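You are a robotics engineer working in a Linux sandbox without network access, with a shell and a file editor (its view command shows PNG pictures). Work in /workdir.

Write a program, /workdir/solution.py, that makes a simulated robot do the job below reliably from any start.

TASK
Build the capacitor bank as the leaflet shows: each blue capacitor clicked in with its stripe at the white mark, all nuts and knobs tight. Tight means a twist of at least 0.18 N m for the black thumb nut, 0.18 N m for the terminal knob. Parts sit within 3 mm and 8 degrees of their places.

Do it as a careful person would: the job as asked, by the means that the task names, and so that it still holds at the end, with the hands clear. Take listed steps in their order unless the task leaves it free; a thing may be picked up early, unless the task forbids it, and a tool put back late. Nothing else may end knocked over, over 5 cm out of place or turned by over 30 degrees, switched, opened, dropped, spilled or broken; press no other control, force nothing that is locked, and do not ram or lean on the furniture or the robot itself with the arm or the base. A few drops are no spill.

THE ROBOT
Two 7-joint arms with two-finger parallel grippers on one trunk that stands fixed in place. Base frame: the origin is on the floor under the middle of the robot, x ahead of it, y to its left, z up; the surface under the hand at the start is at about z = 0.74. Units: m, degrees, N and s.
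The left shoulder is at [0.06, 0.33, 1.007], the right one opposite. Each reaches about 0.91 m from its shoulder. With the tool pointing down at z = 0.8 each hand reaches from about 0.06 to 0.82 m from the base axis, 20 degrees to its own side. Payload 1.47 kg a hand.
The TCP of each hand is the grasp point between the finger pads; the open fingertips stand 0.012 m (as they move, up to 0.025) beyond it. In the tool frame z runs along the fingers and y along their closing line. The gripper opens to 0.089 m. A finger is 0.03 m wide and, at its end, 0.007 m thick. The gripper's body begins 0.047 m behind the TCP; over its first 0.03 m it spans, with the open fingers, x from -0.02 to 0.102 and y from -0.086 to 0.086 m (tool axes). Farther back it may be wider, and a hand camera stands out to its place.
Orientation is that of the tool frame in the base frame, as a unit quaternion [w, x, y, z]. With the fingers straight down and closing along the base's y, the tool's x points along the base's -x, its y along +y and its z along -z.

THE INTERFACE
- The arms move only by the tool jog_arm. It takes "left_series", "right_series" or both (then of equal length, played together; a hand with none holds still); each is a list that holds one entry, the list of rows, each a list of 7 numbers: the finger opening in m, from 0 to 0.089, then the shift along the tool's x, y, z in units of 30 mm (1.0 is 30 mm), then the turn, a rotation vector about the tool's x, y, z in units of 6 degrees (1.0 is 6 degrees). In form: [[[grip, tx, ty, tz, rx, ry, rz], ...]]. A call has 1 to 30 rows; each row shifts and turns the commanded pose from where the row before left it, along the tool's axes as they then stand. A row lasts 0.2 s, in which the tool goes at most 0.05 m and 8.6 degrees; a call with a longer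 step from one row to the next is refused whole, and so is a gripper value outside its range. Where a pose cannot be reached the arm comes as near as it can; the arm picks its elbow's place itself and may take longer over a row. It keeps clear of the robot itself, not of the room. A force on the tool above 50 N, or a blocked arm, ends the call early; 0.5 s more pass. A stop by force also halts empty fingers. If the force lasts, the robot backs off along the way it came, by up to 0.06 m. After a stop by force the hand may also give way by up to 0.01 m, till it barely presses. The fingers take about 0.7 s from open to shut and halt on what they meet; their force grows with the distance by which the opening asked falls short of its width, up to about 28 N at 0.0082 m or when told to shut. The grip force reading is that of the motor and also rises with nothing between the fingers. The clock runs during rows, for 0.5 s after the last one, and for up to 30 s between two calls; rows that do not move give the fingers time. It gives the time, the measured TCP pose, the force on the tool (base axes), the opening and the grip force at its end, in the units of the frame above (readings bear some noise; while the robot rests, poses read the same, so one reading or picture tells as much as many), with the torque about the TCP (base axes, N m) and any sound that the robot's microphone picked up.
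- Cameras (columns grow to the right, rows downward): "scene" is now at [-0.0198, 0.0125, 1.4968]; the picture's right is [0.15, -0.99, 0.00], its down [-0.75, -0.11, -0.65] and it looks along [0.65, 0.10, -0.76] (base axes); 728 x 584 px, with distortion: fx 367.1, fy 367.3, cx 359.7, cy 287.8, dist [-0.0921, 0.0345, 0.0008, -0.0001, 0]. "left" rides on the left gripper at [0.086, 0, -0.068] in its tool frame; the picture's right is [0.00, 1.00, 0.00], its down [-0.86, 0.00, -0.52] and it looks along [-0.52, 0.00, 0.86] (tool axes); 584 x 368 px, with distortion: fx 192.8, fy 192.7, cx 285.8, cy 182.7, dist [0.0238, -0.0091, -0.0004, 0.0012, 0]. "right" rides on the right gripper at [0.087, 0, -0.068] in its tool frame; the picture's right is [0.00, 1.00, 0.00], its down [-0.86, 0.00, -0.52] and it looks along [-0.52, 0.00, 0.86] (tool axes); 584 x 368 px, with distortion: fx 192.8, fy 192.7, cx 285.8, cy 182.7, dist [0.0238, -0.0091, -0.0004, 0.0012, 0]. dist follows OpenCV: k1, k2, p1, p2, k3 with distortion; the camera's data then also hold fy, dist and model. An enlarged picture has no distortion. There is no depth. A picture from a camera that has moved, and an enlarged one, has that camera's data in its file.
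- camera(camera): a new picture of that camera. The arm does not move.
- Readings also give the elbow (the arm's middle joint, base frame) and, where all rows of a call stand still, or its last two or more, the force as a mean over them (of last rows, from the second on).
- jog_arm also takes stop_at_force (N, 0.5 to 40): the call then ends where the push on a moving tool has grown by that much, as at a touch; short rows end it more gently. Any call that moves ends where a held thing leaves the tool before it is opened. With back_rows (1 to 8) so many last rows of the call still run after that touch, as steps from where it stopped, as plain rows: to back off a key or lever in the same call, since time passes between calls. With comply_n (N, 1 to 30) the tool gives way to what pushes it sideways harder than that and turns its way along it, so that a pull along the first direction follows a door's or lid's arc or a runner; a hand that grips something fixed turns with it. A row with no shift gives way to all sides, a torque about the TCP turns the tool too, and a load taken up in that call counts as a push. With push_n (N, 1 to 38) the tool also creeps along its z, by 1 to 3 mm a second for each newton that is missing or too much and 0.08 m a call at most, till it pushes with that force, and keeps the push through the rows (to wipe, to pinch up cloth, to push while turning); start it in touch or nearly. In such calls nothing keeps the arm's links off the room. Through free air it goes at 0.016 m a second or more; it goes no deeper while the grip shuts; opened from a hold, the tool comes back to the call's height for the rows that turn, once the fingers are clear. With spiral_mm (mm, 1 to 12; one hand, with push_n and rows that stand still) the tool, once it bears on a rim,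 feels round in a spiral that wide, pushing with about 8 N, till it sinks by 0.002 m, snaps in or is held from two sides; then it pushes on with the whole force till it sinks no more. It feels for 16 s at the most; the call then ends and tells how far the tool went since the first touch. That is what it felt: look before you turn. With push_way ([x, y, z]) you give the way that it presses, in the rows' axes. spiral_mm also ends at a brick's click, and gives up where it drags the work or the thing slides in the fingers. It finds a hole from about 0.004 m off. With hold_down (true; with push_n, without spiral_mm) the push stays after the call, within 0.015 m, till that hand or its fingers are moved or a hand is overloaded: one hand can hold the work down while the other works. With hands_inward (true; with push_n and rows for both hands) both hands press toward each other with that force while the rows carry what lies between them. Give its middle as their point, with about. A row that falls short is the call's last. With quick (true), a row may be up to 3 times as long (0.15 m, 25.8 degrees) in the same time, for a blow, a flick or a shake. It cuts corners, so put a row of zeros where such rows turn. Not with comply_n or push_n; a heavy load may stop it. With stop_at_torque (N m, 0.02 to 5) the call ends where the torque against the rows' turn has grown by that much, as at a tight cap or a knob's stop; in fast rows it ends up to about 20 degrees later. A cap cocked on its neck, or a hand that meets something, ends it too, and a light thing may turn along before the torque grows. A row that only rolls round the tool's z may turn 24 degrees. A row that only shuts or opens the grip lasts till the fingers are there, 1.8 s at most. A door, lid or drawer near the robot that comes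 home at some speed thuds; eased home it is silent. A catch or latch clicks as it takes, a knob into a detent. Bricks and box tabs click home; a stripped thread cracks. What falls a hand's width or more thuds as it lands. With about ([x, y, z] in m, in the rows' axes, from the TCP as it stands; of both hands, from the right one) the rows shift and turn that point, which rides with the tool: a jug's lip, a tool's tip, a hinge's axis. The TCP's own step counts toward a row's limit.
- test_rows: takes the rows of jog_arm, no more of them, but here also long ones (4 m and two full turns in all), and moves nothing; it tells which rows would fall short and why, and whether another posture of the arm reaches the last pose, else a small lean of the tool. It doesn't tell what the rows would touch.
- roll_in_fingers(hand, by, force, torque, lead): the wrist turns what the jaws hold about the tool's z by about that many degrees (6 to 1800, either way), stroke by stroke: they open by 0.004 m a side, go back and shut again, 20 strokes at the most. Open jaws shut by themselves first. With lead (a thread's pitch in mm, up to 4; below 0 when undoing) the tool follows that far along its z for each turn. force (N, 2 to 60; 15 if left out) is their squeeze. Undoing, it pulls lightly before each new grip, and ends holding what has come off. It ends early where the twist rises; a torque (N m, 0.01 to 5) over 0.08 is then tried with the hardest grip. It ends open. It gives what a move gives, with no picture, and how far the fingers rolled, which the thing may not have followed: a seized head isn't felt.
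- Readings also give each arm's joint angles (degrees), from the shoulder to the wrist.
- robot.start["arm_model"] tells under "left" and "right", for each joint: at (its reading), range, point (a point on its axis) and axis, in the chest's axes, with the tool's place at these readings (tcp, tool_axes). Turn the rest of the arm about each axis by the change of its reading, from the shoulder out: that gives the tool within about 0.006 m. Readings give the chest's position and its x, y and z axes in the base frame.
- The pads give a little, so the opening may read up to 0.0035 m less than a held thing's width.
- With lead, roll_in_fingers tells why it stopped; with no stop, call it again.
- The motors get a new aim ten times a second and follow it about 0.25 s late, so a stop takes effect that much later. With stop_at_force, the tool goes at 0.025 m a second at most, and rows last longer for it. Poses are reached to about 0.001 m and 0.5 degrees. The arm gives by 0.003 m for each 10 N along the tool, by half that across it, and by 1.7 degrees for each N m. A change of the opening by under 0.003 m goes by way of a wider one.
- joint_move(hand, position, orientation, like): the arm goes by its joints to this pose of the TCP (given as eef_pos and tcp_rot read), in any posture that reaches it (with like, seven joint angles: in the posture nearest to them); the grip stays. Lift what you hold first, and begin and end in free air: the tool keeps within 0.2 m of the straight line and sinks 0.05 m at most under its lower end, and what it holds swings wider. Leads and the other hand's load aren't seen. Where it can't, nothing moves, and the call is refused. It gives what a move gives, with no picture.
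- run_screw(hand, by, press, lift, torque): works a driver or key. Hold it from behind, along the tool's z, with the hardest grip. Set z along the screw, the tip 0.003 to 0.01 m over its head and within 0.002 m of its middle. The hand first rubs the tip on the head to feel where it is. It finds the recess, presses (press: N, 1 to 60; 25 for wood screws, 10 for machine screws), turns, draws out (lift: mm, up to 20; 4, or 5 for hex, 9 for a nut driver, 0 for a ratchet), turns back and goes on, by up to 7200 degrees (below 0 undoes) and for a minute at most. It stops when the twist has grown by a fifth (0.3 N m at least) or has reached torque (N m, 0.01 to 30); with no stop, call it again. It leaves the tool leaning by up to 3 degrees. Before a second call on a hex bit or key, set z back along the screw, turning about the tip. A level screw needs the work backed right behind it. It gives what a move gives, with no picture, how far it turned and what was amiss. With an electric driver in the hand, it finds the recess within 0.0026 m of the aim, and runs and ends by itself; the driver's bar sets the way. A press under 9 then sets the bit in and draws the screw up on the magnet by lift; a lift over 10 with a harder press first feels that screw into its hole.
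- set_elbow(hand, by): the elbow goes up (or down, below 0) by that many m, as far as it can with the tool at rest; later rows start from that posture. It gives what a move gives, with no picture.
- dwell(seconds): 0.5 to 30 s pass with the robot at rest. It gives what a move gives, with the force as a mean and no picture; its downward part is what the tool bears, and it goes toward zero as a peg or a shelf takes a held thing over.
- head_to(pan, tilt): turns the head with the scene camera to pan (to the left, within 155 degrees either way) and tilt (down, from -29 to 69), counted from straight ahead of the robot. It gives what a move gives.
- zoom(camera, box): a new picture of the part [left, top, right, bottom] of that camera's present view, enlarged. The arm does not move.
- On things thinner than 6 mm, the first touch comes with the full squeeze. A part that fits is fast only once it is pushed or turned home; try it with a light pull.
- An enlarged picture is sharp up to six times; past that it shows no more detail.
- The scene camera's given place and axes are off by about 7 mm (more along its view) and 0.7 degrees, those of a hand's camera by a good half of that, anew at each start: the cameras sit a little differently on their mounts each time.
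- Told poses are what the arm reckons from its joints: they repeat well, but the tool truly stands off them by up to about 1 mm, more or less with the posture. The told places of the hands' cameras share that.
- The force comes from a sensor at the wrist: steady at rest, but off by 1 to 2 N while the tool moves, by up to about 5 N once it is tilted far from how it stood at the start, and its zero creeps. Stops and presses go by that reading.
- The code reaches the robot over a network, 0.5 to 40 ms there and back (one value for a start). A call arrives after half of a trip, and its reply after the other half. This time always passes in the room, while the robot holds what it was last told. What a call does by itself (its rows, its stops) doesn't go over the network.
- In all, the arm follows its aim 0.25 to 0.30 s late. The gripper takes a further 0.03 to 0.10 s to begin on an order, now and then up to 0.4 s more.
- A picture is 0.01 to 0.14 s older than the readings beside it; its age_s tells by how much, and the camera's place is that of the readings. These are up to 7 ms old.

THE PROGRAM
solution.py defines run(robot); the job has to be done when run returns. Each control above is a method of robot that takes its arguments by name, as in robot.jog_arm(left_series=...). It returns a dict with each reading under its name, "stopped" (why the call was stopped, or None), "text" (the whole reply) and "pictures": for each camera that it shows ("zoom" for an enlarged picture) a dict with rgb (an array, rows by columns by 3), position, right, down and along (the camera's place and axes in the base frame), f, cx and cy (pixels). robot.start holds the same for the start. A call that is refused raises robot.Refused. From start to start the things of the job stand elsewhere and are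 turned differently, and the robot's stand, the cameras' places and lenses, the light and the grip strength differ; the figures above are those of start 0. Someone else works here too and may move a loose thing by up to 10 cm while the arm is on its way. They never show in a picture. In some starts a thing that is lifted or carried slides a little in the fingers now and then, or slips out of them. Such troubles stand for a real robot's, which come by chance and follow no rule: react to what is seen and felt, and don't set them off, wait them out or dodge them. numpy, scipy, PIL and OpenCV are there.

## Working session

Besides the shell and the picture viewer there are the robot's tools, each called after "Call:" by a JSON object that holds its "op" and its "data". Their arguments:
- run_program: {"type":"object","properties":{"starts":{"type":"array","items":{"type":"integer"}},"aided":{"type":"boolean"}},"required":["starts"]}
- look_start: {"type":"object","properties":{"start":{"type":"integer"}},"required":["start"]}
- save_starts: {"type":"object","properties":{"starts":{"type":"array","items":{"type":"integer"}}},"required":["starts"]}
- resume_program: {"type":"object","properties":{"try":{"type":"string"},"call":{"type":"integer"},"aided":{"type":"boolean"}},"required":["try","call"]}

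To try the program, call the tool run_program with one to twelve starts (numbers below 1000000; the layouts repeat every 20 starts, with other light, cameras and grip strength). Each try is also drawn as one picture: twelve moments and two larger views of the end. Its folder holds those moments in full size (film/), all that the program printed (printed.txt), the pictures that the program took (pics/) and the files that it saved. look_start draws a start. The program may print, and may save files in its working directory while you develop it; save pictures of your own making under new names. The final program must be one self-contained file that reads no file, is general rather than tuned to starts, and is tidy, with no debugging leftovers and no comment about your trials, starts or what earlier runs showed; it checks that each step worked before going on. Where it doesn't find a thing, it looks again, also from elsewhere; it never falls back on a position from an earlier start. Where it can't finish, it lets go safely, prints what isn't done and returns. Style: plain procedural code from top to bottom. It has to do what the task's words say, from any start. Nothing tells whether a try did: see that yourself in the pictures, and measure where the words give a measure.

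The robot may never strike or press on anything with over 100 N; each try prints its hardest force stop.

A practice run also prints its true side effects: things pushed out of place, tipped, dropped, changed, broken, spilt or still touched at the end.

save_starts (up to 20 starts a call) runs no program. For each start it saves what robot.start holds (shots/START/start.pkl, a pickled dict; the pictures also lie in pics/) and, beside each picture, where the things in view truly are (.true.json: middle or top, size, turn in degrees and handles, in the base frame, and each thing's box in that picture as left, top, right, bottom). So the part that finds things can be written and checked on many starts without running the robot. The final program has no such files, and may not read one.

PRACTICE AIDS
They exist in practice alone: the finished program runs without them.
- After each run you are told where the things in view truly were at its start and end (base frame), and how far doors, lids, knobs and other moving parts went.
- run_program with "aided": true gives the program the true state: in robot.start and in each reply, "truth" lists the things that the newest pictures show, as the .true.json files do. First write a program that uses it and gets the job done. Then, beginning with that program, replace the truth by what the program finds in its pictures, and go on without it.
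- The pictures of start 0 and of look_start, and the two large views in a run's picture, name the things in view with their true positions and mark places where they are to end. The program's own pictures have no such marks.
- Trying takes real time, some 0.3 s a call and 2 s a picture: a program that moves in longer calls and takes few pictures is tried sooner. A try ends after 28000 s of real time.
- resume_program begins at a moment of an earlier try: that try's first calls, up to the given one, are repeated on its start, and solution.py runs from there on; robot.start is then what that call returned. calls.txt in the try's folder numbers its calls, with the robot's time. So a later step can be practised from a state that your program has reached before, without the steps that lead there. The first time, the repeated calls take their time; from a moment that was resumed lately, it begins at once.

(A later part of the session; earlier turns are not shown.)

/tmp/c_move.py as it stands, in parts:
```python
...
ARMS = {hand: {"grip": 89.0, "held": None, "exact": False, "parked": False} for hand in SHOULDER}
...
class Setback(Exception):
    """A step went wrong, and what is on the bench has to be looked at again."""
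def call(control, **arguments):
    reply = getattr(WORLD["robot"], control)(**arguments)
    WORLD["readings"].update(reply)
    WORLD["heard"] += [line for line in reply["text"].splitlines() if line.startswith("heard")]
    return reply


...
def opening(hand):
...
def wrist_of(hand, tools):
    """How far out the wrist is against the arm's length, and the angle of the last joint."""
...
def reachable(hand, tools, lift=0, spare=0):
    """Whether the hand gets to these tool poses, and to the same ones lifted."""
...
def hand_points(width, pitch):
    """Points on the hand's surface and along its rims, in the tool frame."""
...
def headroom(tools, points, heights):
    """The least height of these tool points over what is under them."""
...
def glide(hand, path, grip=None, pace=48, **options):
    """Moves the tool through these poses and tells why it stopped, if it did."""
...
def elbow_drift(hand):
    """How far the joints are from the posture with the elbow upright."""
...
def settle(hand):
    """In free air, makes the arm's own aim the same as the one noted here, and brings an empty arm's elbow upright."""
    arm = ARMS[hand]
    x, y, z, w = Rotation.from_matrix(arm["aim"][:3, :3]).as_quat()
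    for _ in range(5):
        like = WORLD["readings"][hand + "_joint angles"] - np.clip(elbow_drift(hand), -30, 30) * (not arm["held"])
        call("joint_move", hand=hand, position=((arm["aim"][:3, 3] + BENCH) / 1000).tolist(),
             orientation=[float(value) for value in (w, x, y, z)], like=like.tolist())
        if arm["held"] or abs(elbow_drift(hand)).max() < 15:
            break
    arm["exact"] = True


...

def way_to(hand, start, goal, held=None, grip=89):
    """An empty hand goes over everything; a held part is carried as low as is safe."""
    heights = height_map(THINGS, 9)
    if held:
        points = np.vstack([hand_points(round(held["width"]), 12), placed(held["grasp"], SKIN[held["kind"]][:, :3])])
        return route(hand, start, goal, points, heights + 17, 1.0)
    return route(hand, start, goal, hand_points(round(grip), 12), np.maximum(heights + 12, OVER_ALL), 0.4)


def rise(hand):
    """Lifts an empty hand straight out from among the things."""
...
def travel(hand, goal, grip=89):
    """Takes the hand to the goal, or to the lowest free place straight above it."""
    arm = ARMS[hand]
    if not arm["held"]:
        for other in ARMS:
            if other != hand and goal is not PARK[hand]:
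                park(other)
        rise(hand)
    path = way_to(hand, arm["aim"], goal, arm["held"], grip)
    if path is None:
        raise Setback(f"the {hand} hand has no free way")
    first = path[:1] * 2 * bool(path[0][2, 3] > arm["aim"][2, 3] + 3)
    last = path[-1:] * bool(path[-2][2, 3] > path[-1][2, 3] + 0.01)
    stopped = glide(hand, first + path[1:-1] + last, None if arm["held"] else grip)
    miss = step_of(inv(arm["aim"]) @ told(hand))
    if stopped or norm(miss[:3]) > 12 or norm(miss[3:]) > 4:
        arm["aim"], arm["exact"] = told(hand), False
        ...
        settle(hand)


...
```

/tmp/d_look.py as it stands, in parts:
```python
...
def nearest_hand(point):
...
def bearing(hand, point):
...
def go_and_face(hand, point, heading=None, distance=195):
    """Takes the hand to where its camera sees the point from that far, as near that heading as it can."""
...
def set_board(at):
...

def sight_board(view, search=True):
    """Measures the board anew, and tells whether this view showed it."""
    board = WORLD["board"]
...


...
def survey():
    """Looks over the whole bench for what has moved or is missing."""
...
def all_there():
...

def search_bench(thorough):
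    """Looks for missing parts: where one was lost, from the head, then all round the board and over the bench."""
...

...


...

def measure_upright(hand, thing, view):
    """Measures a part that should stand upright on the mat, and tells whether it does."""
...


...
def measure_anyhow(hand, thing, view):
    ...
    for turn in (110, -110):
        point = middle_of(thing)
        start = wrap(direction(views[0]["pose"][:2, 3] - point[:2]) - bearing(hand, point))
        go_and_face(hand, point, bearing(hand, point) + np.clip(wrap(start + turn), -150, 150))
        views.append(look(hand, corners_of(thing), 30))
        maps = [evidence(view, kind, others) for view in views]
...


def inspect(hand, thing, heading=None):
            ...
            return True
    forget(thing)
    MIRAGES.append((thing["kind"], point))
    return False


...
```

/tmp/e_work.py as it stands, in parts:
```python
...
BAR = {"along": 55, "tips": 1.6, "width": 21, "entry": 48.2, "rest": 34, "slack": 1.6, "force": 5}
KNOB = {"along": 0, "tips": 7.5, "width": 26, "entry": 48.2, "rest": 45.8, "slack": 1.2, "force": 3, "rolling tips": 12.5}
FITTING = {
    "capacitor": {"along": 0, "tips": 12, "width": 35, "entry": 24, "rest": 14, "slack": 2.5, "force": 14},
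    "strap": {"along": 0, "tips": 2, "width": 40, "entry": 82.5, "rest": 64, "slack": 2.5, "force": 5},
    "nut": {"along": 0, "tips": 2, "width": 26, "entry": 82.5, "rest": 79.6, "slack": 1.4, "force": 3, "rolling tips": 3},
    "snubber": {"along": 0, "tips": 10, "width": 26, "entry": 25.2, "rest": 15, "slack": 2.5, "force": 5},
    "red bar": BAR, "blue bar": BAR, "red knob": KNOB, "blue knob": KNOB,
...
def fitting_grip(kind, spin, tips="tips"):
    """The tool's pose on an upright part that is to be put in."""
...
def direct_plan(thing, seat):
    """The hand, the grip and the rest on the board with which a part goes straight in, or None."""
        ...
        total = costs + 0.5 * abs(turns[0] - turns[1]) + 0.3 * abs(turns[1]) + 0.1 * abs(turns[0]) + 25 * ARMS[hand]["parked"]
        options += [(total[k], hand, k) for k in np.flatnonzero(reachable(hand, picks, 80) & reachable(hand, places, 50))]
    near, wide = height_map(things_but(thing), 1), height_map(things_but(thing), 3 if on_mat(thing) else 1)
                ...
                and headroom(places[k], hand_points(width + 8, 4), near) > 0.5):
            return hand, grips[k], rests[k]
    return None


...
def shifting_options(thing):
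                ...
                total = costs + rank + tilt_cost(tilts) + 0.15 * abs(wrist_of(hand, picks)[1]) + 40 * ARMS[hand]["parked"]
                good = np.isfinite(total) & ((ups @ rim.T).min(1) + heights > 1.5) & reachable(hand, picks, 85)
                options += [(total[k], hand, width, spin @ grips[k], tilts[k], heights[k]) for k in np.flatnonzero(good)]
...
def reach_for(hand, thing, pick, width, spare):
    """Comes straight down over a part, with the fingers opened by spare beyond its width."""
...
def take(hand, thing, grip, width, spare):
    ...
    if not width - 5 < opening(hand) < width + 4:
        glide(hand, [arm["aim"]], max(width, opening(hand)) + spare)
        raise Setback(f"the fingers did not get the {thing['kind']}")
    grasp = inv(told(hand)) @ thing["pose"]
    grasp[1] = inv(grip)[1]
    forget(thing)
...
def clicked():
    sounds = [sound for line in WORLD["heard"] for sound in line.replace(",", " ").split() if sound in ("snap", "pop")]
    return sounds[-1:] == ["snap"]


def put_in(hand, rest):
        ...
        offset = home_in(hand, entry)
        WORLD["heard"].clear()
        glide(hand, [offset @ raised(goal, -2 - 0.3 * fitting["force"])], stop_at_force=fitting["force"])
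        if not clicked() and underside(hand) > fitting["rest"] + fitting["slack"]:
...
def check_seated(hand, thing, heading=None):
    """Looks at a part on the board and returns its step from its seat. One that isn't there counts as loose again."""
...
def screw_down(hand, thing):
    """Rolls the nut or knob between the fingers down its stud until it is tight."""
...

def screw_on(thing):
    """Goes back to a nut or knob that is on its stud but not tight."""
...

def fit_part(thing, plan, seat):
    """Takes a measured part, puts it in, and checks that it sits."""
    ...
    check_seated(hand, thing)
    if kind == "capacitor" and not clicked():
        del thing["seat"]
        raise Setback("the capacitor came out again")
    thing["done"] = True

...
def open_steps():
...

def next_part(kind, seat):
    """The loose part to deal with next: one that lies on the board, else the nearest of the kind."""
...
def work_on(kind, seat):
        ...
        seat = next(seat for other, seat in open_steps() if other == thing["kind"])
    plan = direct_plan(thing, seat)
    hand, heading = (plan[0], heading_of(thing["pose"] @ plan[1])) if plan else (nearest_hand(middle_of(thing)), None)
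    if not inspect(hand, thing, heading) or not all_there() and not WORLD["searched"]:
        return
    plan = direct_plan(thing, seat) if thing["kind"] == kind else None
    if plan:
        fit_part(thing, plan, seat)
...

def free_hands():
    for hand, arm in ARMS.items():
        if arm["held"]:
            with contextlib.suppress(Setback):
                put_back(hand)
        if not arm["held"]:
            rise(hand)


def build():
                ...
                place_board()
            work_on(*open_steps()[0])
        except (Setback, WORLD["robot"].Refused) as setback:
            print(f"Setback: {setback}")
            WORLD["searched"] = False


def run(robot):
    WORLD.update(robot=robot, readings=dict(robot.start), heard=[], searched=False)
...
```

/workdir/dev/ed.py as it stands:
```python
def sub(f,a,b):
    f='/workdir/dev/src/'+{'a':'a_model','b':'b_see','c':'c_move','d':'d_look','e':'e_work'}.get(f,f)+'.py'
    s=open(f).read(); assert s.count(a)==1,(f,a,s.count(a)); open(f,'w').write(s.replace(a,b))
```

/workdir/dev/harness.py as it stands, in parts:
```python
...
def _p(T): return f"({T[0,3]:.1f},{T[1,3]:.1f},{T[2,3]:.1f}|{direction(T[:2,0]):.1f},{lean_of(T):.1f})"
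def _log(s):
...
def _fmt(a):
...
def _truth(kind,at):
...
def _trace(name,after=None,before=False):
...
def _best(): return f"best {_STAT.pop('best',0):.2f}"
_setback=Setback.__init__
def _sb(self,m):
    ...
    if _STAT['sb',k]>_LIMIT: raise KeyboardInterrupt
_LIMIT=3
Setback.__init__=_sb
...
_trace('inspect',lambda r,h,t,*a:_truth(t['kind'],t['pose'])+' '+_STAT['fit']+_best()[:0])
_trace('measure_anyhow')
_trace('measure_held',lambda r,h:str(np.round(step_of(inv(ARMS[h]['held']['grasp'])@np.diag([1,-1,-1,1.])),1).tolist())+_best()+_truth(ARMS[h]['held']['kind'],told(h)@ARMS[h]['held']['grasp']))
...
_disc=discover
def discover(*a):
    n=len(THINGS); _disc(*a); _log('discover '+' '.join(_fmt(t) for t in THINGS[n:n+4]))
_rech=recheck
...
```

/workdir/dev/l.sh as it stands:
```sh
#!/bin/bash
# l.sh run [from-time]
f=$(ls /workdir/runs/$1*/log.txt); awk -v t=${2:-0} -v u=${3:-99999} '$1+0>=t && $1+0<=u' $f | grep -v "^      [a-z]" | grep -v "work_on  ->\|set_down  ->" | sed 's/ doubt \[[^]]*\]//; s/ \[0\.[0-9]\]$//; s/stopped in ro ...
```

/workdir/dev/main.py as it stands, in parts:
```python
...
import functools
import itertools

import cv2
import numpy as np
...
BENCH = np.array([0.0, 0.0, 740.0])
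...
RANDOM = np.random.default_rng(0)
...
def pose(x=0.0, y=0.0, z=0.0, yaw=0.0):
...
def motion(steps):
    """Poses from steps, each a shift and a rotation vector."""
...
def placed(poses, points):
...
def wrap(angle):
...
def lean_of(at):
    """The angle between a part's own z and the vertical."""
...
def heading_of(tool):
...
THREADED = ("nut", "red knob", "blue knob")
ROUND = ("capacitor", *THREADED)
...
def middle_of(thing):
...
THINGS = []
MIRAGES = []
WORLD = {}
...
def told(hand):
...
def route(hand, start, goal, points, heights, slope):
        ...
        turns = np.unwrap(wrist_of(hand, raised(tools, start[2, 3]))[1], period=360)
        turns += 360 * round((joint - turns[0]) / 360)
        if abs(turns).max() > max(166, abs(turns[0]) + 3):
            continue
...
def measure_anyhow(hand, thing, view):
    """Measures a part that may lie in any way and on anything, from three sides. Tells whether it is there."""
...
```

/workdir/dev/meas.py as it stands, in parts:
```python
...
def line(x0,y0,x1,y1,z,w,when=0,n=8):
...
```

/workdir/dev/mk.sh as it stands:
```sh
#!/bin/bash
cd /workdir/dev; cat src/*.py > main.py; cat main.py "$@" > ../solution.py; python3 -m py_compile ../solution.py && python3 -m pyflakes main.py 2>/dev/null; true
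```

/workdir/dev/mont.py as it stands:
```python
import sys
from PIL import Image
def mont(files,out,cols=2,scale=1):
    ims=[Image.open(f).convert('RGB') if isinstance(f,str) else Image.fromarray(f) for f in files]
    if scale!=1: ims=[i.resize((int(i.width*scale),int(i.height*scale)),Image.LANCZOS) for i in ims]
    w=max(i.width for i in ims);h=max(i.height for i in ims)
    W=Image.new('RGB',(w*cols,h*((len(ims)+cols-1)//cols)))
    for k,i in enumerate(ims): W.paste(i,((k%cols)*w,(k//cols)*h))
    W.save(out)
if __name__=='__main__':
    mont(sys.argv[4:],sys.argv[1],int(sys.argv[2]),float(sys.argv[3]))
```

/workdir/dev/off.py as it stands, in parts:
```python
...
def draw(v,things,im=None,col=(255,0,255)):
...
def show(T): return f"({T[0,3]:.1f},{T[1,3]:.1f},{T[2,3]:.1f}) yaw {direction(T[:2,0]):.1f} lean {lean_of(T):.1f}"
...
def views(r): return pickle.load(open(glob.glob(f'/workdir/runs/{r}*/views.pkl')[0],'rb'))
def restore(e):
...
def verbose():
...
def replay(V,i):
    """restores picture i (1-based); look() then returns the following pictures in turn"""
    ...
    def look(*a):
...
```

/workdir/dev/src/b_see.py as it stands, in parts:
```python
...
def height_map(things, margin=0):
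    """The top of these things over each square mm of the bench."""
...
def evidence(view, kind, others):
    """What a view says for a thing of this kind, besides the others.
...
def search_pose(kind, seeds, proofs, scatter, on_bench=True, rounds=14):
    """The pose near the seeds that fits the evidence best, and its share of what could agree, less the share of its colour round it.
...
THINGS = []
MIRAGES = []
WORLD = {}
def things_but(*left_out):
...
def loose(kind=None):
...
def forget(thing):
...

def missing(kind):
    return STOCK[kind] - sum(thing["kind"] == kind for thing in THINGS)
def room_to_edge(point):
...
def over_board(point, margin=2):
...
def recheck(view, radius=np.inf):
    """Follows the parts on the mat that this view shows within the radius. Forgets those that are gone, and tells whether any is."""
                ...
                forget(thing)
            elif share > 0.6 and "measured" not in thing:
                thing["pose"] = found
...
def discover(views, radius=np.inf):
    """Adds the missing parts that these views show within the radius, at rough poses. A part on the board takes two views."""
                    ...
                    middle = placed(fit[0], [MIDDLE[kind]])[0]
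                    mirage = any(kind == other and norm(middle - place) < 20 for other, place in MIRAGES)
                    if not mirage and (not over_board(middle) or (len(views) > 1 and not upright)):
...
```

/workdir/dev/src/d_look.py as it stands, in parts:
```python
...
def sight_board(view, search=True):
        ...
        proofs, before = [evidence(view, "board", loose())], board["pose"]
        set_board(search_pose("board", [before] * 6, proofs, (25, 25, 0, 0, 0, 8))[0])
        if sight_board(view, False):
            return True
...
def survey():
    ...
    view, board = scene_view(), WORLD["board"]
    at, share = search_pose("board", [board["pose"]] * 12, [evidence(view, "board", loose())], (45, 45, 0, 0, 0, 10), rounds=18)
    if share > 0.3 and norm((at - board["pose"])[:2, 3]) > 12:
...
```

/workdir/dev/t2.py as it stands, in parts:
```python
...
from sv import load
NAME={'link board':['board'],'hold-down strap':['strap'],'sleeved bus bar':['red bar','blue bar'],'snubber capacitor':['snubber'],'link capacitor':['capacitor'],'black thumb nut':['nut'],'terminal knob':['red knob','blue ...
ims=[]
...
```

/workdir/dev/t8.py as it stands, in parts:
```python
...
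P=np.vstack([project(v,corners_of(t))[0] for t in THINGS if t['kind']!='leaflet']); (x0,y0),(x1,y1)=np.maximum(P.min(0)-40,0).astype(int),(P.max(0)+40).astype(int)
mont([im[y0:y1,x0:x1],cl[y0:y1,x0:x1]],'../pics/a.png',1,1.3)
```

View /workdir/pics/a.png

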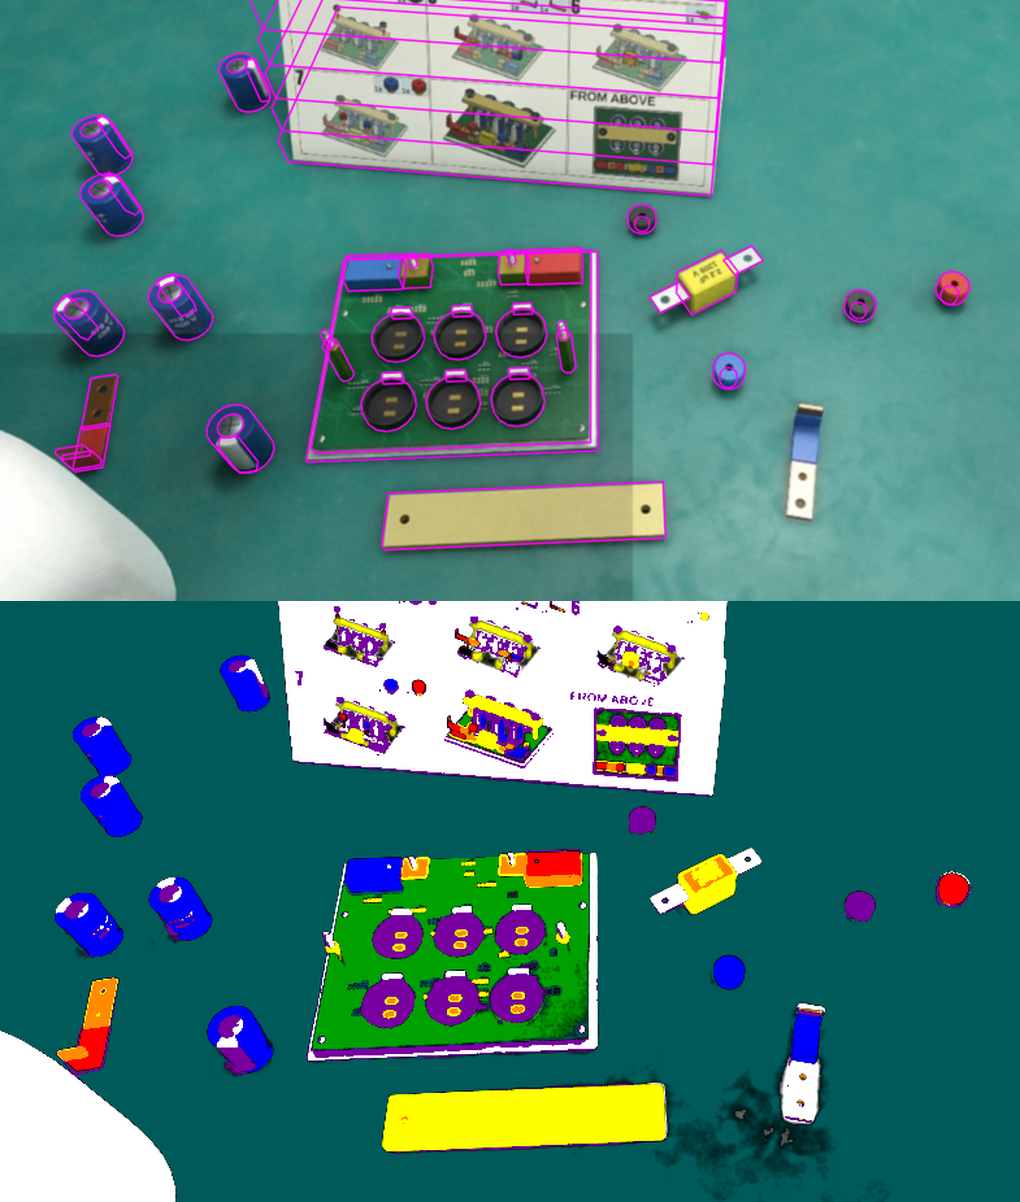

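```bash
cd /workdir/dev; cat > /tmp/e.py <<'EOF'
from ed import sub
sub('a','"copper": {"copper": 1, "yellow": 0.7, "white": 0.4,','"copper": {"copper": 1, "yellow": 0.8, "white": 0.75,')
sub('a','"grey": 0.4, "white": 0.4}','"grey": 0.4, "white": 0.6}')
sub('a','"mat": {"teal": 1, "white": 0.5,','"mat": {"teal": 1, "white": 0.3,')
sub('a','''"snubber": "yellow",
               "capacitor": "blue", "red bar": "red", "blue bar": "blue", "red knob": "red",
               "blue knob"''','''"snubber": "yellow",
                 "capacitor": "blue", "red bar": "red", "blue bar": "blue", "red knob": "red",
                 "blue knob"''')
EOF
PYTHONPATH=. python3 /tmp/e.py; (python3 t2.py $(seq 0 9) > /tmp/o1 & python3 t2.py $(seq 10 19) > /tmp/o2; wait); cat /tmp/o1 /tmp/o2
```

```text
{'strap': 0.93, 'snubber': 0.81, 'capacitor': 0.81, 'red bar': 0.76, 'blue bar': 0.77, 'red knob': 0.78, 'blue knob': 0.74, 'nut': 0.63}
0 True 7.7s off [ 7.6525 16.5786] {} []
{'strap': 0.97, 'snubber': 0.83, 'capacitor': 0.74, 'red bar': 0.86, 'blue bar': 0.76, 'red knob': 0.8, 'blue knob': 0.81, 'nut': 0.66}
1 True 6.3s off [21.8928  0.3934] {} []
{'strap': 0.93, 'snubber': 0.82, 'capacitor': 0.7, 'red bar': 0.77, 'blue bar': 0.83, 'red knob': 0.76, 'blue knob': 0.75, 'nut': 0.57}
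2 True 6.5s off [ 16.2271 -10.3338] {} []
{'strap': 0.94, 'snubber': 0.8, 'capacitor': 0.78, 'red bar': 0.85, 'blue bar': 0.76, 'red knob': 0.79, 'blue knob': 0.73, 'nut': 0.74}
3 True 6.2s off [-19.1917 -11.3504] {} []
{'strap': 0.96, 'snubber': 0.85, 'capacitor': 0.75, 'red bar': 0.78, 'blue bar': 0.77, 'red knob': 0.81, 'blue knob': 0.74, 'nut': 0.66}
4 True 7.1s off [ 2.3627 -4.436 ] {} []
{'strap': 0.95, 'snubber': 0.89, 'capacitor': 0.68, 'red bar': 0.85, 'blue bar': 0.82, 'red knob': 0.77, 'blue knob': 0.72, 'nut': 0.59}
5 True 6.5s off [ 13.1299 -10.2228] {} []
{'strap': 0.94, 'snubber': 0.82, 'capacitor': 0.76, 'red bar': 0.83, 'blue bar': 0.8, 'red knob': 0.79, 'blue knob': 0.77, 'nut': 0.59}
6 True 5.6s off [ 9.9902 14.2519] {} []
{'strap': 0.98, 'snubber': 0.95, 'capacitor': 0.76, 'red bar': 0.91, 'blue bar': 0.88, 'red knob': 0.85, 'blue knob': 0.75, 'nut': 0.77}
7 True 5.6s off [ 0.2364 -1.0246] {} []
{'strap': 0.97, 'snubber': 0.83, 'capacitor': 0.8, 'red bar': 0.87, 'blue bar': 0.78, 'red knob': 0.85, 'nut': 0.7, 'blue knob': 0.7}
8 True 6.3s off [ 5.3614 -9.2843] {} []
{'strap': 0.95, 'snubber': 0.9, 'capacitor': 0.77, 'red bar': 0.84, 'blue bar': 0.75, 'red knob': 0.77, 'nut': 0.72, 'blue knob': 0.69}
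9 True 5.7s off [ 9.7511 -3.3538] {} []
{'strap': 0.97, 'snubber': 0.82, 'capacitor': 0.7, 'red bar': 0.73, 'blue bar': 0.78, 'red knob': 0.8, 'blue knob': 0.78, 'nut': 0.64}
10 True 8.3s off [12.7409 -2.3406] {} []
{'strap': 0.97, 'snubber': 0.78, 'capacitor': 0.75, 'red bar': 0.89, 'blue bar': 0.85, 'red knob': 0.81, 'blue knob': 0.74, 'nut': 0.61}
11 True 6.6s off [4.3669 4.7607] {} []
{'strap': 0.95, 'snubber': 0.94, 'capacitor': 0.81, 'red bar': 0.84, 'blue bar': 0.82, 'red knob': 0.8, 'blue knob': 0.77, 'nut': 0.57}
12 True 6.6s off [0.3496 7.8847] {} []
{'strap': 0.97, 'snubber': 0.77, 'capacitor': 0.75, 'red bar': 0.87, 'blue bar': 0.85, 'red knob': 0.84, 'blue knob': 0.76, 'nut': 0.67}
13 True 6.4s off [11.3494  6.1077] {} []
{'strap': 0.98, 'snubber': 0.88, 'capacitor': 0.82, 'red bar': 0.88, 'red knob': 0.81, 'blue knob': 0.82, 'nut': 0.79, 'blue bar': 0.63}
14 True 6.0s off [13.3792  2.9906] {} []
{'strap': 0.95, 'snubber': 0.88, 'capacitor': 0.75, 'red bar': 0.86, 'blue bar': 0.79, 'red knob': 0.8, 'blue knob': 0.67, 'nut': 0.58}
15 True 7.2s off [1.4389 4.1908] {} []
{'strap': 0.93, 'snubber': 0.82, 'capacitor': 0.76, 'red bar': 0.87, 'blue bar': 0.85, 'red knob': 0.8, 'blue knob': 0.75, 'nut': 0.63}
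16 True 6.8s off [0.5252 5.5621] {} []
{'strap': 0.95, 'snubber': 0.86, 'capacitor': 0.75, 'red bar': 0.81, 'blue bar': 0.81, 'red knob': 0.76, 'blue knob': 0.74, 'nut': 0.52}
17 True 6.2s off [13.5991 -2.4468] {} []
{'strap': 0.96, 'snubber': 0.91, 'capacitor': 0.71, 'red bar': 0.79, 'blue bar': 0.79, 'red knob': 0.81, 'blue knob': 0.71, 'nut': 0.58}
18 True 6.3s off [-13.0359  -5.7783] {} []
{'strap': 0.96, 'snubber': 0.86, 'capacitor': 0.76, 'red bar': 0.9, 'blue bar': 0.72, 'red knob': 0.83, 'nut': 0.75, 'blue knob': 0.69}
19 True 5.8s off [ 3.74   -2.4865] {} []
```

```bash
cd /workdir/dev; ./l.sh 024_start2 300 | head -70; python3 v.py 024_start2 34-43 3 0.75 raw
```

```text
  301.7 # 35    jog_arm {} at (682.4,-149.1,77.2|87.9,179.9) F=[-0.4, -0.5, 0.1] w=0.0  {'heard': 'pop'}
  301.7 # 35 SETBACK the capacitor slipped out
  302.4 # 35    jog_arm {} at (682,-149.4,77.4|87.7,179.8) F=[-0.3, -0.6, 0.1] w=0.0 the held thing left the tool
  303.3 # 35 > search_bench False
  306.8 # 36 sight_board view False -> True (632.4,-94.5,0|-91.2,0)share 0.49
  306.8 # 36 sight_board view -> True (632.4,-94.5,0|-91.2,0)share 0.49
  306.8 # 36 discover 
  314.4 # 36    joint_move right drift 35 -> 7 [-62.9, -12.3, -6.8, 121, -1.4, 71.2, 0.8]
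  314.4 # 37 discover 
  314.4 # 37 survey  -> None {'capacitor': 1} [2.2]
  322.1 # 37    joint_move right drift 36 -> 18 [16.8, 43.6, 18.3, 66.8, -13.1, 71.7, 6.4]
  323.1 # 37    joint_move right drift 18 -> 7 [23.7, 42.6, 7, 66.8, -5, 71, 2.4]
  323.1 # 38 sight_board view -> True (632.4,-94.4,0|-91.2,0)share 0.63
  323.1 # 38 discover 
  328.6 # 38    joint_move right drift 28 -> 11 [21.4, 38.7, 10.9, 73.8, -7.3, 68.2, -115.4]
  328.6 # 39 sight_board view -> True (631.8,-94.9,0|-91.2,0)share 0.59
  328.6 # 39 discover capacitor(646.1,-102.3,90.3|-34.8,126.5)
  328.6 # 39 search_bench  -> None {} [4.9]
  328.6 # 39 > work_on capacitor (52,58,14|0,0)
  331.1 # 40 sight_board view False -> True (632.3,-94.9,0|-91.1,0)share 0.65
  340.4 # 41    joint_move right drift 30 -> 11 [31, 33.6, -10.7, 78, 6.2, 69.1, 122.2]
  344.9 # 43 measure_anyhow right capacitor(660.3,-119,70|-18.4,169) view -> True  [1.2]
  344.9 # 43 inspect right capacitor(660.3,-119,70|-18.4,169) None -> True  TRUTH d=[0.1, -2.2, 6.4] dyaw=66.6 tilt=0 share 0.65 [1.4]
  344.9 # 43 > shift capacitor(660.3,-119,70|-18.4,169) (52,58,14|0,0)
  344.9 # 43 arm_agrees right [(654.1,-131.1,114.3|-117.2,161),(654.1,-131.1,54.3|-117.2,161),(600,-525,87.8|-20,120),(600,-525,27.8|-20,120)] -> True 
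  353.8 # 43    jog F5 at (654.4,-130.6,54|-117,160.9) F=[-0.3, 0.2, 0.2] w=50.8 
  354.9 # 43 take right capacitor(660.3,-119,70|-18.4,169) (-1.6,10.2,18|98.9,30) 35 16 -> None w=34.5
  354.9 # 43 > set_down right (600,-525,27.8|-20,120)
  361.0 # 43    jog F2.5 at (601.4,-524.2,36.6|-19.9,120) F=[-0.5, 0.2, 0.3] w=34.5 touch
  363.8 # 43    joint_move right drift 45 -> 47 [-66.6, 23.3, 45.7, 127.8, -167.5, 25.4, 152.7]
  364.6 # 43    joint_move right drift 47 -> 48 [-67.9, 23.8, 47, 127.9, -167, 25.5, 151.6]
  365.4 # 43    joint_move right drift 48 -> 50 [-69.2, 24.3, 48.2, 128, -166.5, 25.7, 150.4]
  366.2 # 43    joint_move right drift 50 -> 51 [-71, 25.2, 50, 128.1, -165.8, 25.9, 148.7]
  367.0 # 43    joint_move right drift 51 -> 53 [-72.4, 25.8, 51.4, 128.1, -165.3, 26.2, 147.4]
  367.0 # 43 shift  -> None 
  367.0 # 43 END
```

View /workdir/pics/a.png

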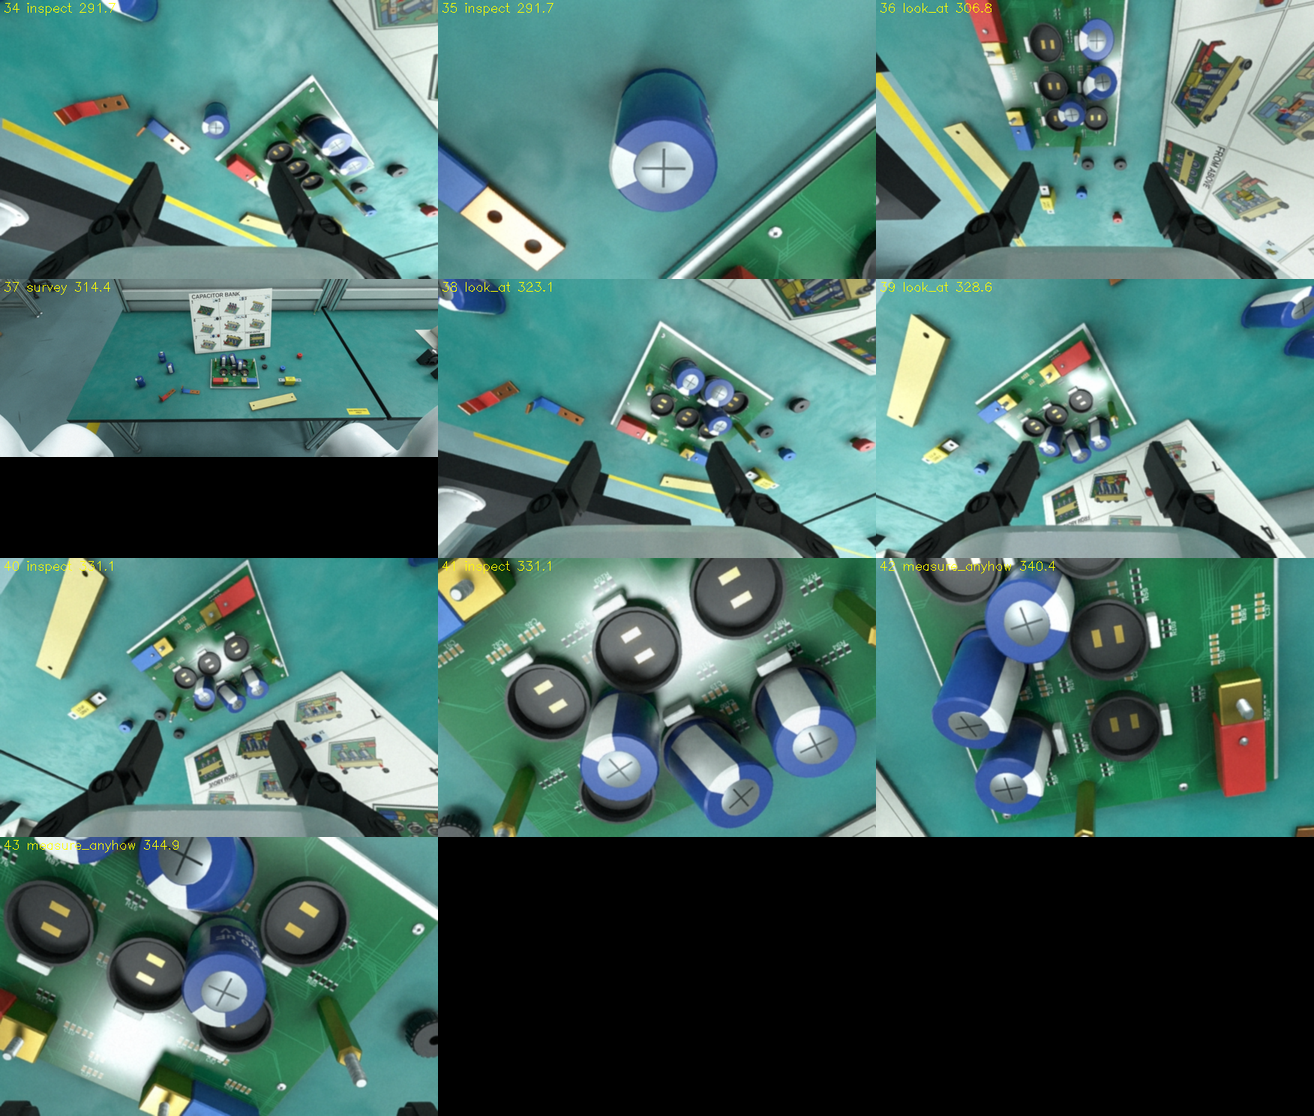

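```bash
cd /workdir/dev; cat > t10.py <<'EOF'
from off import *
V=views('024_start2'); verbose()
vs=[restore(V[i-1]) for i in (36,38,39)]; restore(V[38])
t0=time.time()
for n in (1,2,3):
    discover(vs[:n],280); print(n,missing('capacitor'),time.time()-t0)
    if not missing('capacitor'): break
t=THINGS[-1]; print(show(t['pose']),middle_of(t))
th=list(THINGS); v=replay(V,41); THINGS[:]=th; WORLD['board']=th[0]; M.look()
t0=time.time(); print(measure_anyhow('right',t,v),show(t['pose']),time.time()-t0)
print([(np.array(x['centre'])*1e3-BENCH,x['tilt'],x['yaw']) for x in V[42]['truth'] if x['name']=='link capacitor'])
th=list(THINGS)
mont([draw(restore(V[i-1]),[t]) for i in (41,42,43)],'../pics/a.png',3,0.8)
EOF
python3 t10.py
```

```text
  search capacitor (656.1,-127.3,0.0) yaw -96.6 lean 0.0 0.79 [20.91]
  search capacitor (698.7,-84.2,0.0) yaw -42.4 lean 0.0 0.71 [13.56]
  search capacitor (653.5,-127.0,0.0) yaw 69.7 lean 0.0 0.68 [17.37]
  search capacitor (656.3,-127.4,0.0) yaw -98.3 lean 0.0 0.79 [20.94]
  search capacitor (698.9,-84.4,0.0) yaw 18.8 lean 0.0 0.68 [12.96]
  search capacitor (656.0,-128.5,0.0) yaw -120.4 lean 0.0 0.73 [19.25]
  search capacitor (656.6,-117.3,3.7) yaw -101.7 lean 12.4 0.64 [21.22]
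  search capacitor (693.9,-88.5,2.3) yaw -72.3 lean 7.4 0.78 [13.2]
  search capacitor (652.0,-127.2,1.8) yaw -89.5 lean 6.2 0.82 [21.15]
1 1 0.28316283226013184
  search capacitor (654.2,-128.7,0.0) yaw -82.1 lean 0.0 0.71 [36.23]
  search capacitor (654.4,-128.4,0.0) yaw -87.1 lean 0.0 0.72 [36.08]
  search capacitor (698.1,-84.6,0.0) yaw -44.0 lean 0.0 0.33 [10.16]
  search capacitor (653.9,-129.2,0.0) yaw -67.1 lean 0.0 0.70 [35.63]
  search capacitor (655.5,-129.6,0.0) yaw -102.1 lean 0.0 0.72 [36.15]
  search capacitor (654.7,-129.8,0.0) yaw -96.8 lean 0.0 0.73 [36.35]
  search capacitor (654.4,-129.5,0.0) yaw 58.3 lean 0.0 0.65 [30.88]
  search capacitor (654.8,-129.3,0.0) yaw 25.2 lean 0.0 0.65 [31.65]
  search capacitor (654.8,-123.4,13.2) yaw -94.4 lean 4.2 0.76 [43.83]
  search capacitor (658.9,-119.7,16.1) yaw -79.4 lean 0.8 0.72 [44.04]
  search capacitor (657.8,-115.9,66.6) yaw 134.8 lean 75.3 0.27 [31.8]
  search capacitor (661.1,-119.2,14.4) yaw 65.4 lean 4.2 0.61 [35.6]
2 0 1.155022382736206
(654.8,-123.4,13.2) yaw -94.4 lean 4.2 [ 656.32 -122.37   38.15]
  search capacitor (657.8,-120.5,14.9) yaw -87.0 lean 0.7 0.75 [31.41]
  search capacitor (658.4,-120.7,14.6) yaw -87.1 lean 1.0 0.73 [55.74]
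  search capacitor (658.4,-120.7,15.1) yaw -84.9 lean 0.7 0.74 [55.96]
  fit capacitor (658.4,-120.7,15.1) yaw -84.9 lean 0.7 -> (657.8,-121.3,13.9) yaw -84.9 lean 0.3 0.40
  fit capacitor (657.8,-121.3,13.9) yaw -84.9 lean 0.3 -> (657.9,-121.6,13.9) yaw -84.9 lean 0.3 0.65
True (657.9,-121.6,13.9) yaw -85.9 lean 0.3 0.44722890853881836
[(array([692., -44.,  39.]), 0, -91.0), (array([ 658., -121.,   39.]), 0, -85.0), (array([726., 274.,  25.]), 0, 93.0), (array([693., -91.,  43.]), 22, -83.0), (array([651., 221.,  25.]), 0, -78.0), (array([565., 350.,  25.]), 0, -152.0)]
```

```bash
cd /workdir/dev; cat > /tmp/e.py <<'EOF'
from ed import sub
sub('b','''elif share > 0.6 and "measured" not in thing:''','''elif share > 0.6:''')
sub('b','MIRAGES = []','MISSES = []')
sub('b','''mirage = any(kind == other and norm(middle - place) < 20 for other, place in MIRAGES)''',
 '''mirage = sum(kind == other and norm(middle - place) < 15 for other, place in MISSES) > 1''')
sub('b','''def missing(kind):''','''def give_up(thing):
    """Forgets a part that wasn't where it was seen. What misleads twice in one place is ignored from then on."""
    forget(thing)
    MISSES.append((thing["kind"], middle_of(thing)))


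def missing(kind):''')
sub('d','''    forget(thing)
    MIRAGES.append((thing["kind"], point))
    return False''','''        give_up(thing)
    return False''')
sub('d','''    point = middle_of(thing)
    go_and_face(hand, point, heading)
    view = look(hand)
''','''    go_and_face(hand, middle_of(thing), heading)
    view = look(hand)
''')
sub('d','''        set_board(search_pose("board", [before] * 6, proofs, (25, 25, 0, 0, 0, 8))[0])
''','''        set_board(search_pose("board", board_seeds(), proofs, (25, 25, 0, 0, 0, 8), rounds=18)[0])
''')
sub('d','''def sight_board(view, search=True):''','''def board_seeds():
    return [pose(x, y) @ WORLD["board"]["pose"] for x, y in itertools.product(range(-100, 101, 50), repeat=2)]


def sight_board(view, search=True):''')
sub('d','''[board["pose"]] * 12, [evidence(view, "board", loose())], (45, 45, 0, 0, 0, 10), rounds=18)''','''board_seeds(), [evidence(view, "board", loose())], (25, 25, 0, 0, 0, 10), rounds=18)''')
s=open('src/d_look.py').read()
a=s.index('def search_bench'); b=s.index('def measure_upright')
s=s[:a]+'''def look_round(point, turns):
    """Looks for missing parts about this point, from one side after the other."""
    hand, views = nearest_hand(point), []
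    for turn in sorted(turns, key=lambda turn: abs(turn - wrap(heading_of(ARMS[hand]["aim"]) - bearing(hand, point)))):
        if not all_there() and room_to_edge(point) > 0:
            with contextlib.suppress(Setback):
                go_and_face(hand, point, bearing(hand, point) + turn, 215)
                views.append(look(hand))
                sight_board(views[-1], over_board(point, 60))
                recheck(views[-1], 280)
                discover(views, 280)


def search_bench(thorough):
    """Looks for missing parts: where one was lost, from the head, then all round the board and over the bench."""
    if "lost at" in WORLD:
        point = np.r_[WORLD.pop("lost at")[:2], 20]
        look_round(point, (-120, 0, 120) if over_board(point, 60) else (0,))
    if not all_there():
        survey()
    for point in placed(WORLD["board"]["pose"], [(-70, 0, 20), (70, 0, 20)]):
        look_round(point, (-135, -45, 45, 135))
    if thorough:
        for y, x in itertools.product(range(-500, 501, 200), (350, 550, 750)):
            look_round(np.array([x, y, 0.0]), (0,))


'''+s[b:]
open('src/d_look.py','w').write(s)

sub('c','''    last = path[-1:] * bool(path[-2][2, 3] > path[-1][2, 3] + 0.01)
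''','''    last = [path[-2]] * 3 + path[-1:] if path[-2][2, 3] > path[-1][2, 3] + 0.01 else []
''')
sub('c','''    """Takes the hand to the goal, or to the lowest free place straight above it."""''',
'''    """Takes the hand to the goal, or to the lowest free place straight above it. It pauses at the corners, since the arm lags."""''')
sub('c','heights + 17, 1.0','heights + 21, 1.0')
sub('c','''    for _ in range(5):
        like = WORLD["readings"][hand + "_joint angles"] - np.clip(elbow_drift(hand), -30, 30) * (not arm["held"])
''','''    for _ in range(5):
        drift = elbow_drift(hand) * (not arm["held"] and lean_of(arm["aim"]) > 145)
        like = WORLD["readings"][hand + "_joint angles"] - np.clip(drift, -30, 30)
''')
sub('c','''        if arm["held"] or abs(elbow_drift(hand)).max() < 15:
''','''        if not 15 < abs(elbow_drift(hand)).max() < abs(drift).max():
''')
sub('c','''    WORLD["heard"] += [line for line in reply["text"].splitlines() if line.startswith("heard")]
''','''    WORLD["heard"] += re.findall("snap|pop", str(reply.get("heard")))
''')
sub('a','import itertools\n','import itertools\nimport re\n')
sub('e','''    sounds = [sound for line in WORLD["heard"] for sound in line.replace(",", " ").split() if sound in ("snap", "pop")]
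    return sounds[-1:] == ["snap"]
''','''    return WORLD["heard"][-1:] == ["snap"]
''')
sub('e','''        WORLD["heard"].clear()
''','''        WORLD["heard"].append("")
''')
sub('e','''        glide(hand, [arm["aim"]], max(width, opening(hand)) + spare)
        raise''','''        glide(hand, [arm["aim"]], max(width, opening(hand)) + spare)
        give_up(thing)
        WORLD["lost at"] = middle_of(thing)
        raise''')
s=open('src/e_work.py').read()
a=s.index('def screw_on'); b=s.index('def fit_part')
s=s[:a]+'''def go_back_to(thing):
    """Checks a seated part that is in doubt. Screws a nut or knob on till it is tight, and presses a capacitor home."""
    kind, width = thing["kind"], FITTING[thing["kind"]]["width"]
    grips = [fitting_grip(kind, heading, "seated tips") for heading in range(0, 360, 20) if kind in ROUND]
    heights, at = height_map(things_but(thing), 1), pose(*thing["pose"][:3, 3])
    options = [(abs(wrist_of(hand, at @ grip)[1]) + 50 * ARMS[hand]["parked"], hand, grip) for hand in ARMS for grip in grips
               if reachable(hand, at @ grip, 50) and headroom(at @ grip, hand_points(width + 10, 4), heights) > 0]
    if not options:
        check_seated(nearest_hand(middle_of(thing)), thing)
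        thing["done"] = kind not in THREADED
        return
    _, hand, grip = min(options, key=lambda option: option[0])
    step = check_seated(hand, thing, heading_of(grip))
    reach_for(hand, thing, pose(*(thing["pose"] @ motion(step))[:3, 3]) @ grip, width, 10)
    if kind in THREADED:
        return screw_down(hand, thing)
    glide(hand, [ARMS[hand]["aim"]], 0)
    glide(hand, [ARMS[hand]["aim"]] * 8, push_n=18)
    glide(hand, [ARMS[hand]["aim"]], width + 8)
    rise(hand)
    thing["done"] = True


'''+s[b:]
s=s.replace('rolling tips','seated tips')
open('src/e_work.py','w').write(s)
sub('e','''"slack": 2.5, "force": 14}''','''"slack": 2.5, "force": 14, "seated tips": 14}''')
sub('e','''    if kind == "capacitor" and not clicked():
        del thing["seat"]
        raise Setback("the capacitor came out again")
''','')
s=open('src/e_work.py').read()
a=s.index('def next_part'); b=s.index('    plan = direct_plan(thing, seat)\n    hand, heading')
s=s[:a]+'''def next_step():
    """The first open step. The cups are filled from the far side, so that nothing is carried over the capacitors."""
    steps = open_steps()
    if steps[0][0] != "capacitor" or not loose("capacitor"):
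        return steps[0]
    source = inv(WORLD["board"]["pose"]) @ np.r_[np.median([middle_of(thing) for thing in loose("capacitor")], axis=0), 1]
    return max((step for step in steps if step[0] == "capacitor"), key=lambda step: norm(step[1][:, 3] - source))


def work_on(kind, seat):
    """Does one piece of work towards a step: clears the board, sees to a doubtful part, or finds, moves or puts in the step's own."""
    strays = [thing for thing in loose() if over_board(middle_of(thing))]
    doubtful = [thing for thing in THINGS if "seat" in thing and not thing.get("done")]
    if doubtful and not strays:
        return go_back_to(doubtful[0])
    if not strays and not loose(kind):
        return search_bench(True)
    thing = min(strays or loose(kind), key=lambda thing: norm(middle_of(thing) - (WORLD["board"]["pose"] @ seat)[:3, 3]))
    if thing["kind"] != kind:
        seat = next(seat for other, seat in open_steps() if other == thing["kind"])
'''+s[b:]
open('src/e_work.py','w').write(s)
sub('e','''    plan = direct_plan(thing, seat) if thing["kind"] == kind else None
''','''    plan = direct_plan(thing, seat) if thing["kind"] == kind and not doubtful and len(strays) < 2 else None
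''')
sub('e','''            free_hands()
            if not all_there() and''','''            free_hands()
            if "pop" in WORLD["heard"]:
                for thing in THINGS:
                    thing["done"] = thing.get("done") and thing["kind"] != "capacitor"
            WORLD["heard"].clear()
            if rounds % 5 == 4:
                survey()
            if not all_there() and''')
sub('e','work_on(*open_steps()[0])','work_on(*next_step())')
sub('e','''            WORLD["searched"] = False


''','''            WORLD["searched"] = False


''')
sub('e','''        options += [(total[k], hand, k) for k in''','''        total += RANDOM.random(len(total)) * WORLD["whim"]
        options += [(total[k], hand, k) for k in''')
sub('e','''                good = np.isfinite(total)''','''                total += RANDOM.random(len(total)) * WORLD["whim"]
                good = np.isfinite(total)''')
sub('e','''            return hand, grips[k], rests[k]
''','''            if way_to(hand, picks[k], places[k], {"kind": kind, "grasp": inv(grips[k]), "width": width}, others=things_but(thing)):
                return hand, grips[k], rests[k]
''')
sub('c','''def way_to(hand, start, goal, held=None, grip=89):
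    """An empty hand goes over everything; a held part is carried as low as is safe."""
    heights = height_map(THINGS, 9)
''','''def way_to(hand, start, goal, held=None, grip=89, others=THINGS):
    """An empty hand goes over everything; a held part is carried as low as is safe."""
    heights = height_map(others, 9)
''')
sub('e','''        try:
            free_hands()
''','''        WORLD["whim"] = 15 * max(rounds - 2, 0)
        try:
            free_hands()
''')
EOF
PYTHONPATH=. python3 /tmp/e.py; grep -n "heard" /workdir/runs/024_start0/log.txt | head -5; grep -n "joint = WORLD" src/c_move.py
```

```text
56:  113.8 # 17    jog_arm {'stop_at_force': 14} at (681.7,121.3,49.9|80.0,179.7) F=[-2.5, 1.3, 8.2] w=34.7  {'heard': 'snap'}
81:  152.8 # 25    jog_arm {'stop_at_force': 14} at (673.3,69.5,50.2|-98.1,179.8) F=[-6.2, 3.0, 10.3] w=34.7  {'heard': 'snap'}
95:  176.6 # 31    jog_arm {'stop_at_force': 14} at (665.3,17.9,50.1|-99.0,179.9) F=[-1.5, 0.2, 7.7] w=34.7  {'heard': 'snap'}
109:  199.2 # 37    jog_arm {'stop_at_force': 14} at (620.5,130.3,67.7|-99.8,178.9) F=[-3.8, 3.4, 8.8] w=34.7  {'heard': 'snap'}
124:  224.6 # 43    jog_arm {'stop_at_force': 14} at (612.2,79.6,49.7|-98.8,179.9) F=[0.2, 0.4, 0.5] w=34.7 stopped in row 1 (left hand): touch {'heard': 'snap'}
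133:    joint = WORLD["readings"][hand + "_joint angles"][6] * np.sign(SHOULDER[hand][1])
```

```bash
cd /workdir/dev; cat > /tmp/e.py <<'EOF'
from ed import sub
sub('e','''        WORLD["heard"].append("")
''','')
sub('c','''        turns += 360 * round((joint - turns[0]) / 360)
''','''        turns += 360 * round((joint - turns[0]) / 360) * (abs(turns[0]) > 160)
''')
s=open('harness.py').read()
s=s.replace('_LIMIT=3','_LIMIT=9')
s=s.replace("_trace('measure_anyhow')","_trace('measure_anyhow',lambda r,h,t,*a:_STAT.get('share','')); _trace('go_back_to',before=True)")
s=s.replace("_setback=Setback","""_sp=search_pose
def search_pose(*a,**k):
    r=_sp(*a,**k); _STAT['share']=f"colour {r[1]:.2f}"; return r
_setback=Setback""")
s=s.replace("""n=len(THINGS); _disc(*a); _log('discover '+' '.join(_fmt(t) for t in THINGS[n:n+4]))""","""n=len(THINGS); c=_time.process_time(); _disc(*a); _log(f'discover {len(a[0])} '+' '.join(_fmt(t)+_truth(t['kind'],t['pose']) for t in THINGS[n:n+3])+f" [{_time.process_time()-c:.1f}]")""")
open('harness.py','w').write(s)
EOF
PYTHONPATH=. python3 /tmp/e.py
cat > inject.py <<'EOF'


# ================= drop injection =================
_RNG=None; _IN={}
_P={'capacitor':0.25,'strap':0.5,'nut':0.55,'red bar':0.5,'blue bar':0.5,'snubber':0.5,'red knob':0.55,'blue knob':0.55}
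_take0=take
def take(hand,thing,*a):
    global _RNG
    if _RNG is None: _RNG=np.random.default_rng(int(abs(WORLD['robot'].start['left_eef_pos'][0])*1e4)+_SEED)
    _take0(hand,thing,*a); _IN.clear(); k=('drops',len(open_steps()))
    if _RNG.random()<_P[thing['kind']]*(0.4 if _STAT.get(k) else 1): _IN[hand]=int(_RNG.integers(2,22))
_call1=call
def call(control,**a):
    h='left' if 'left_series' in a else 'right'
    if control!='jog_arm' or h not in _IN or not ARMS[h]['held']: return _call1(control,**a)
    rows=a[h+'_series'][0]; k=_IN[h]
    if k>=len(rows) or len(a)>1:
        _IN[h]=max(0,k-len(rows)); return _call1(control,**a)
    del _IN[h]; w=min(0.089,(ARMS[h]['held']['width']+8)/1000); s=('drops',len(open_steps())); _STAT[s]=1
    rows=rows[:k]+[[w,*r[1:]] for r in rows[k:k+2]]
    _call1(control,**{h+'_series':[rows]}); ARMS[h]['grip']=w*1000
    _log(f"INJECTED DROP {ARMS[h]['held']['kind']} at {_p(told(h))} over board {over_board(told(h)[:3,3])}")
    return dict(WORLD['readings'],stopped='the held thing left the tool')
_SEED=0
EOF
./mk.sh harness.py inject.py
```

```text
(no output)
```

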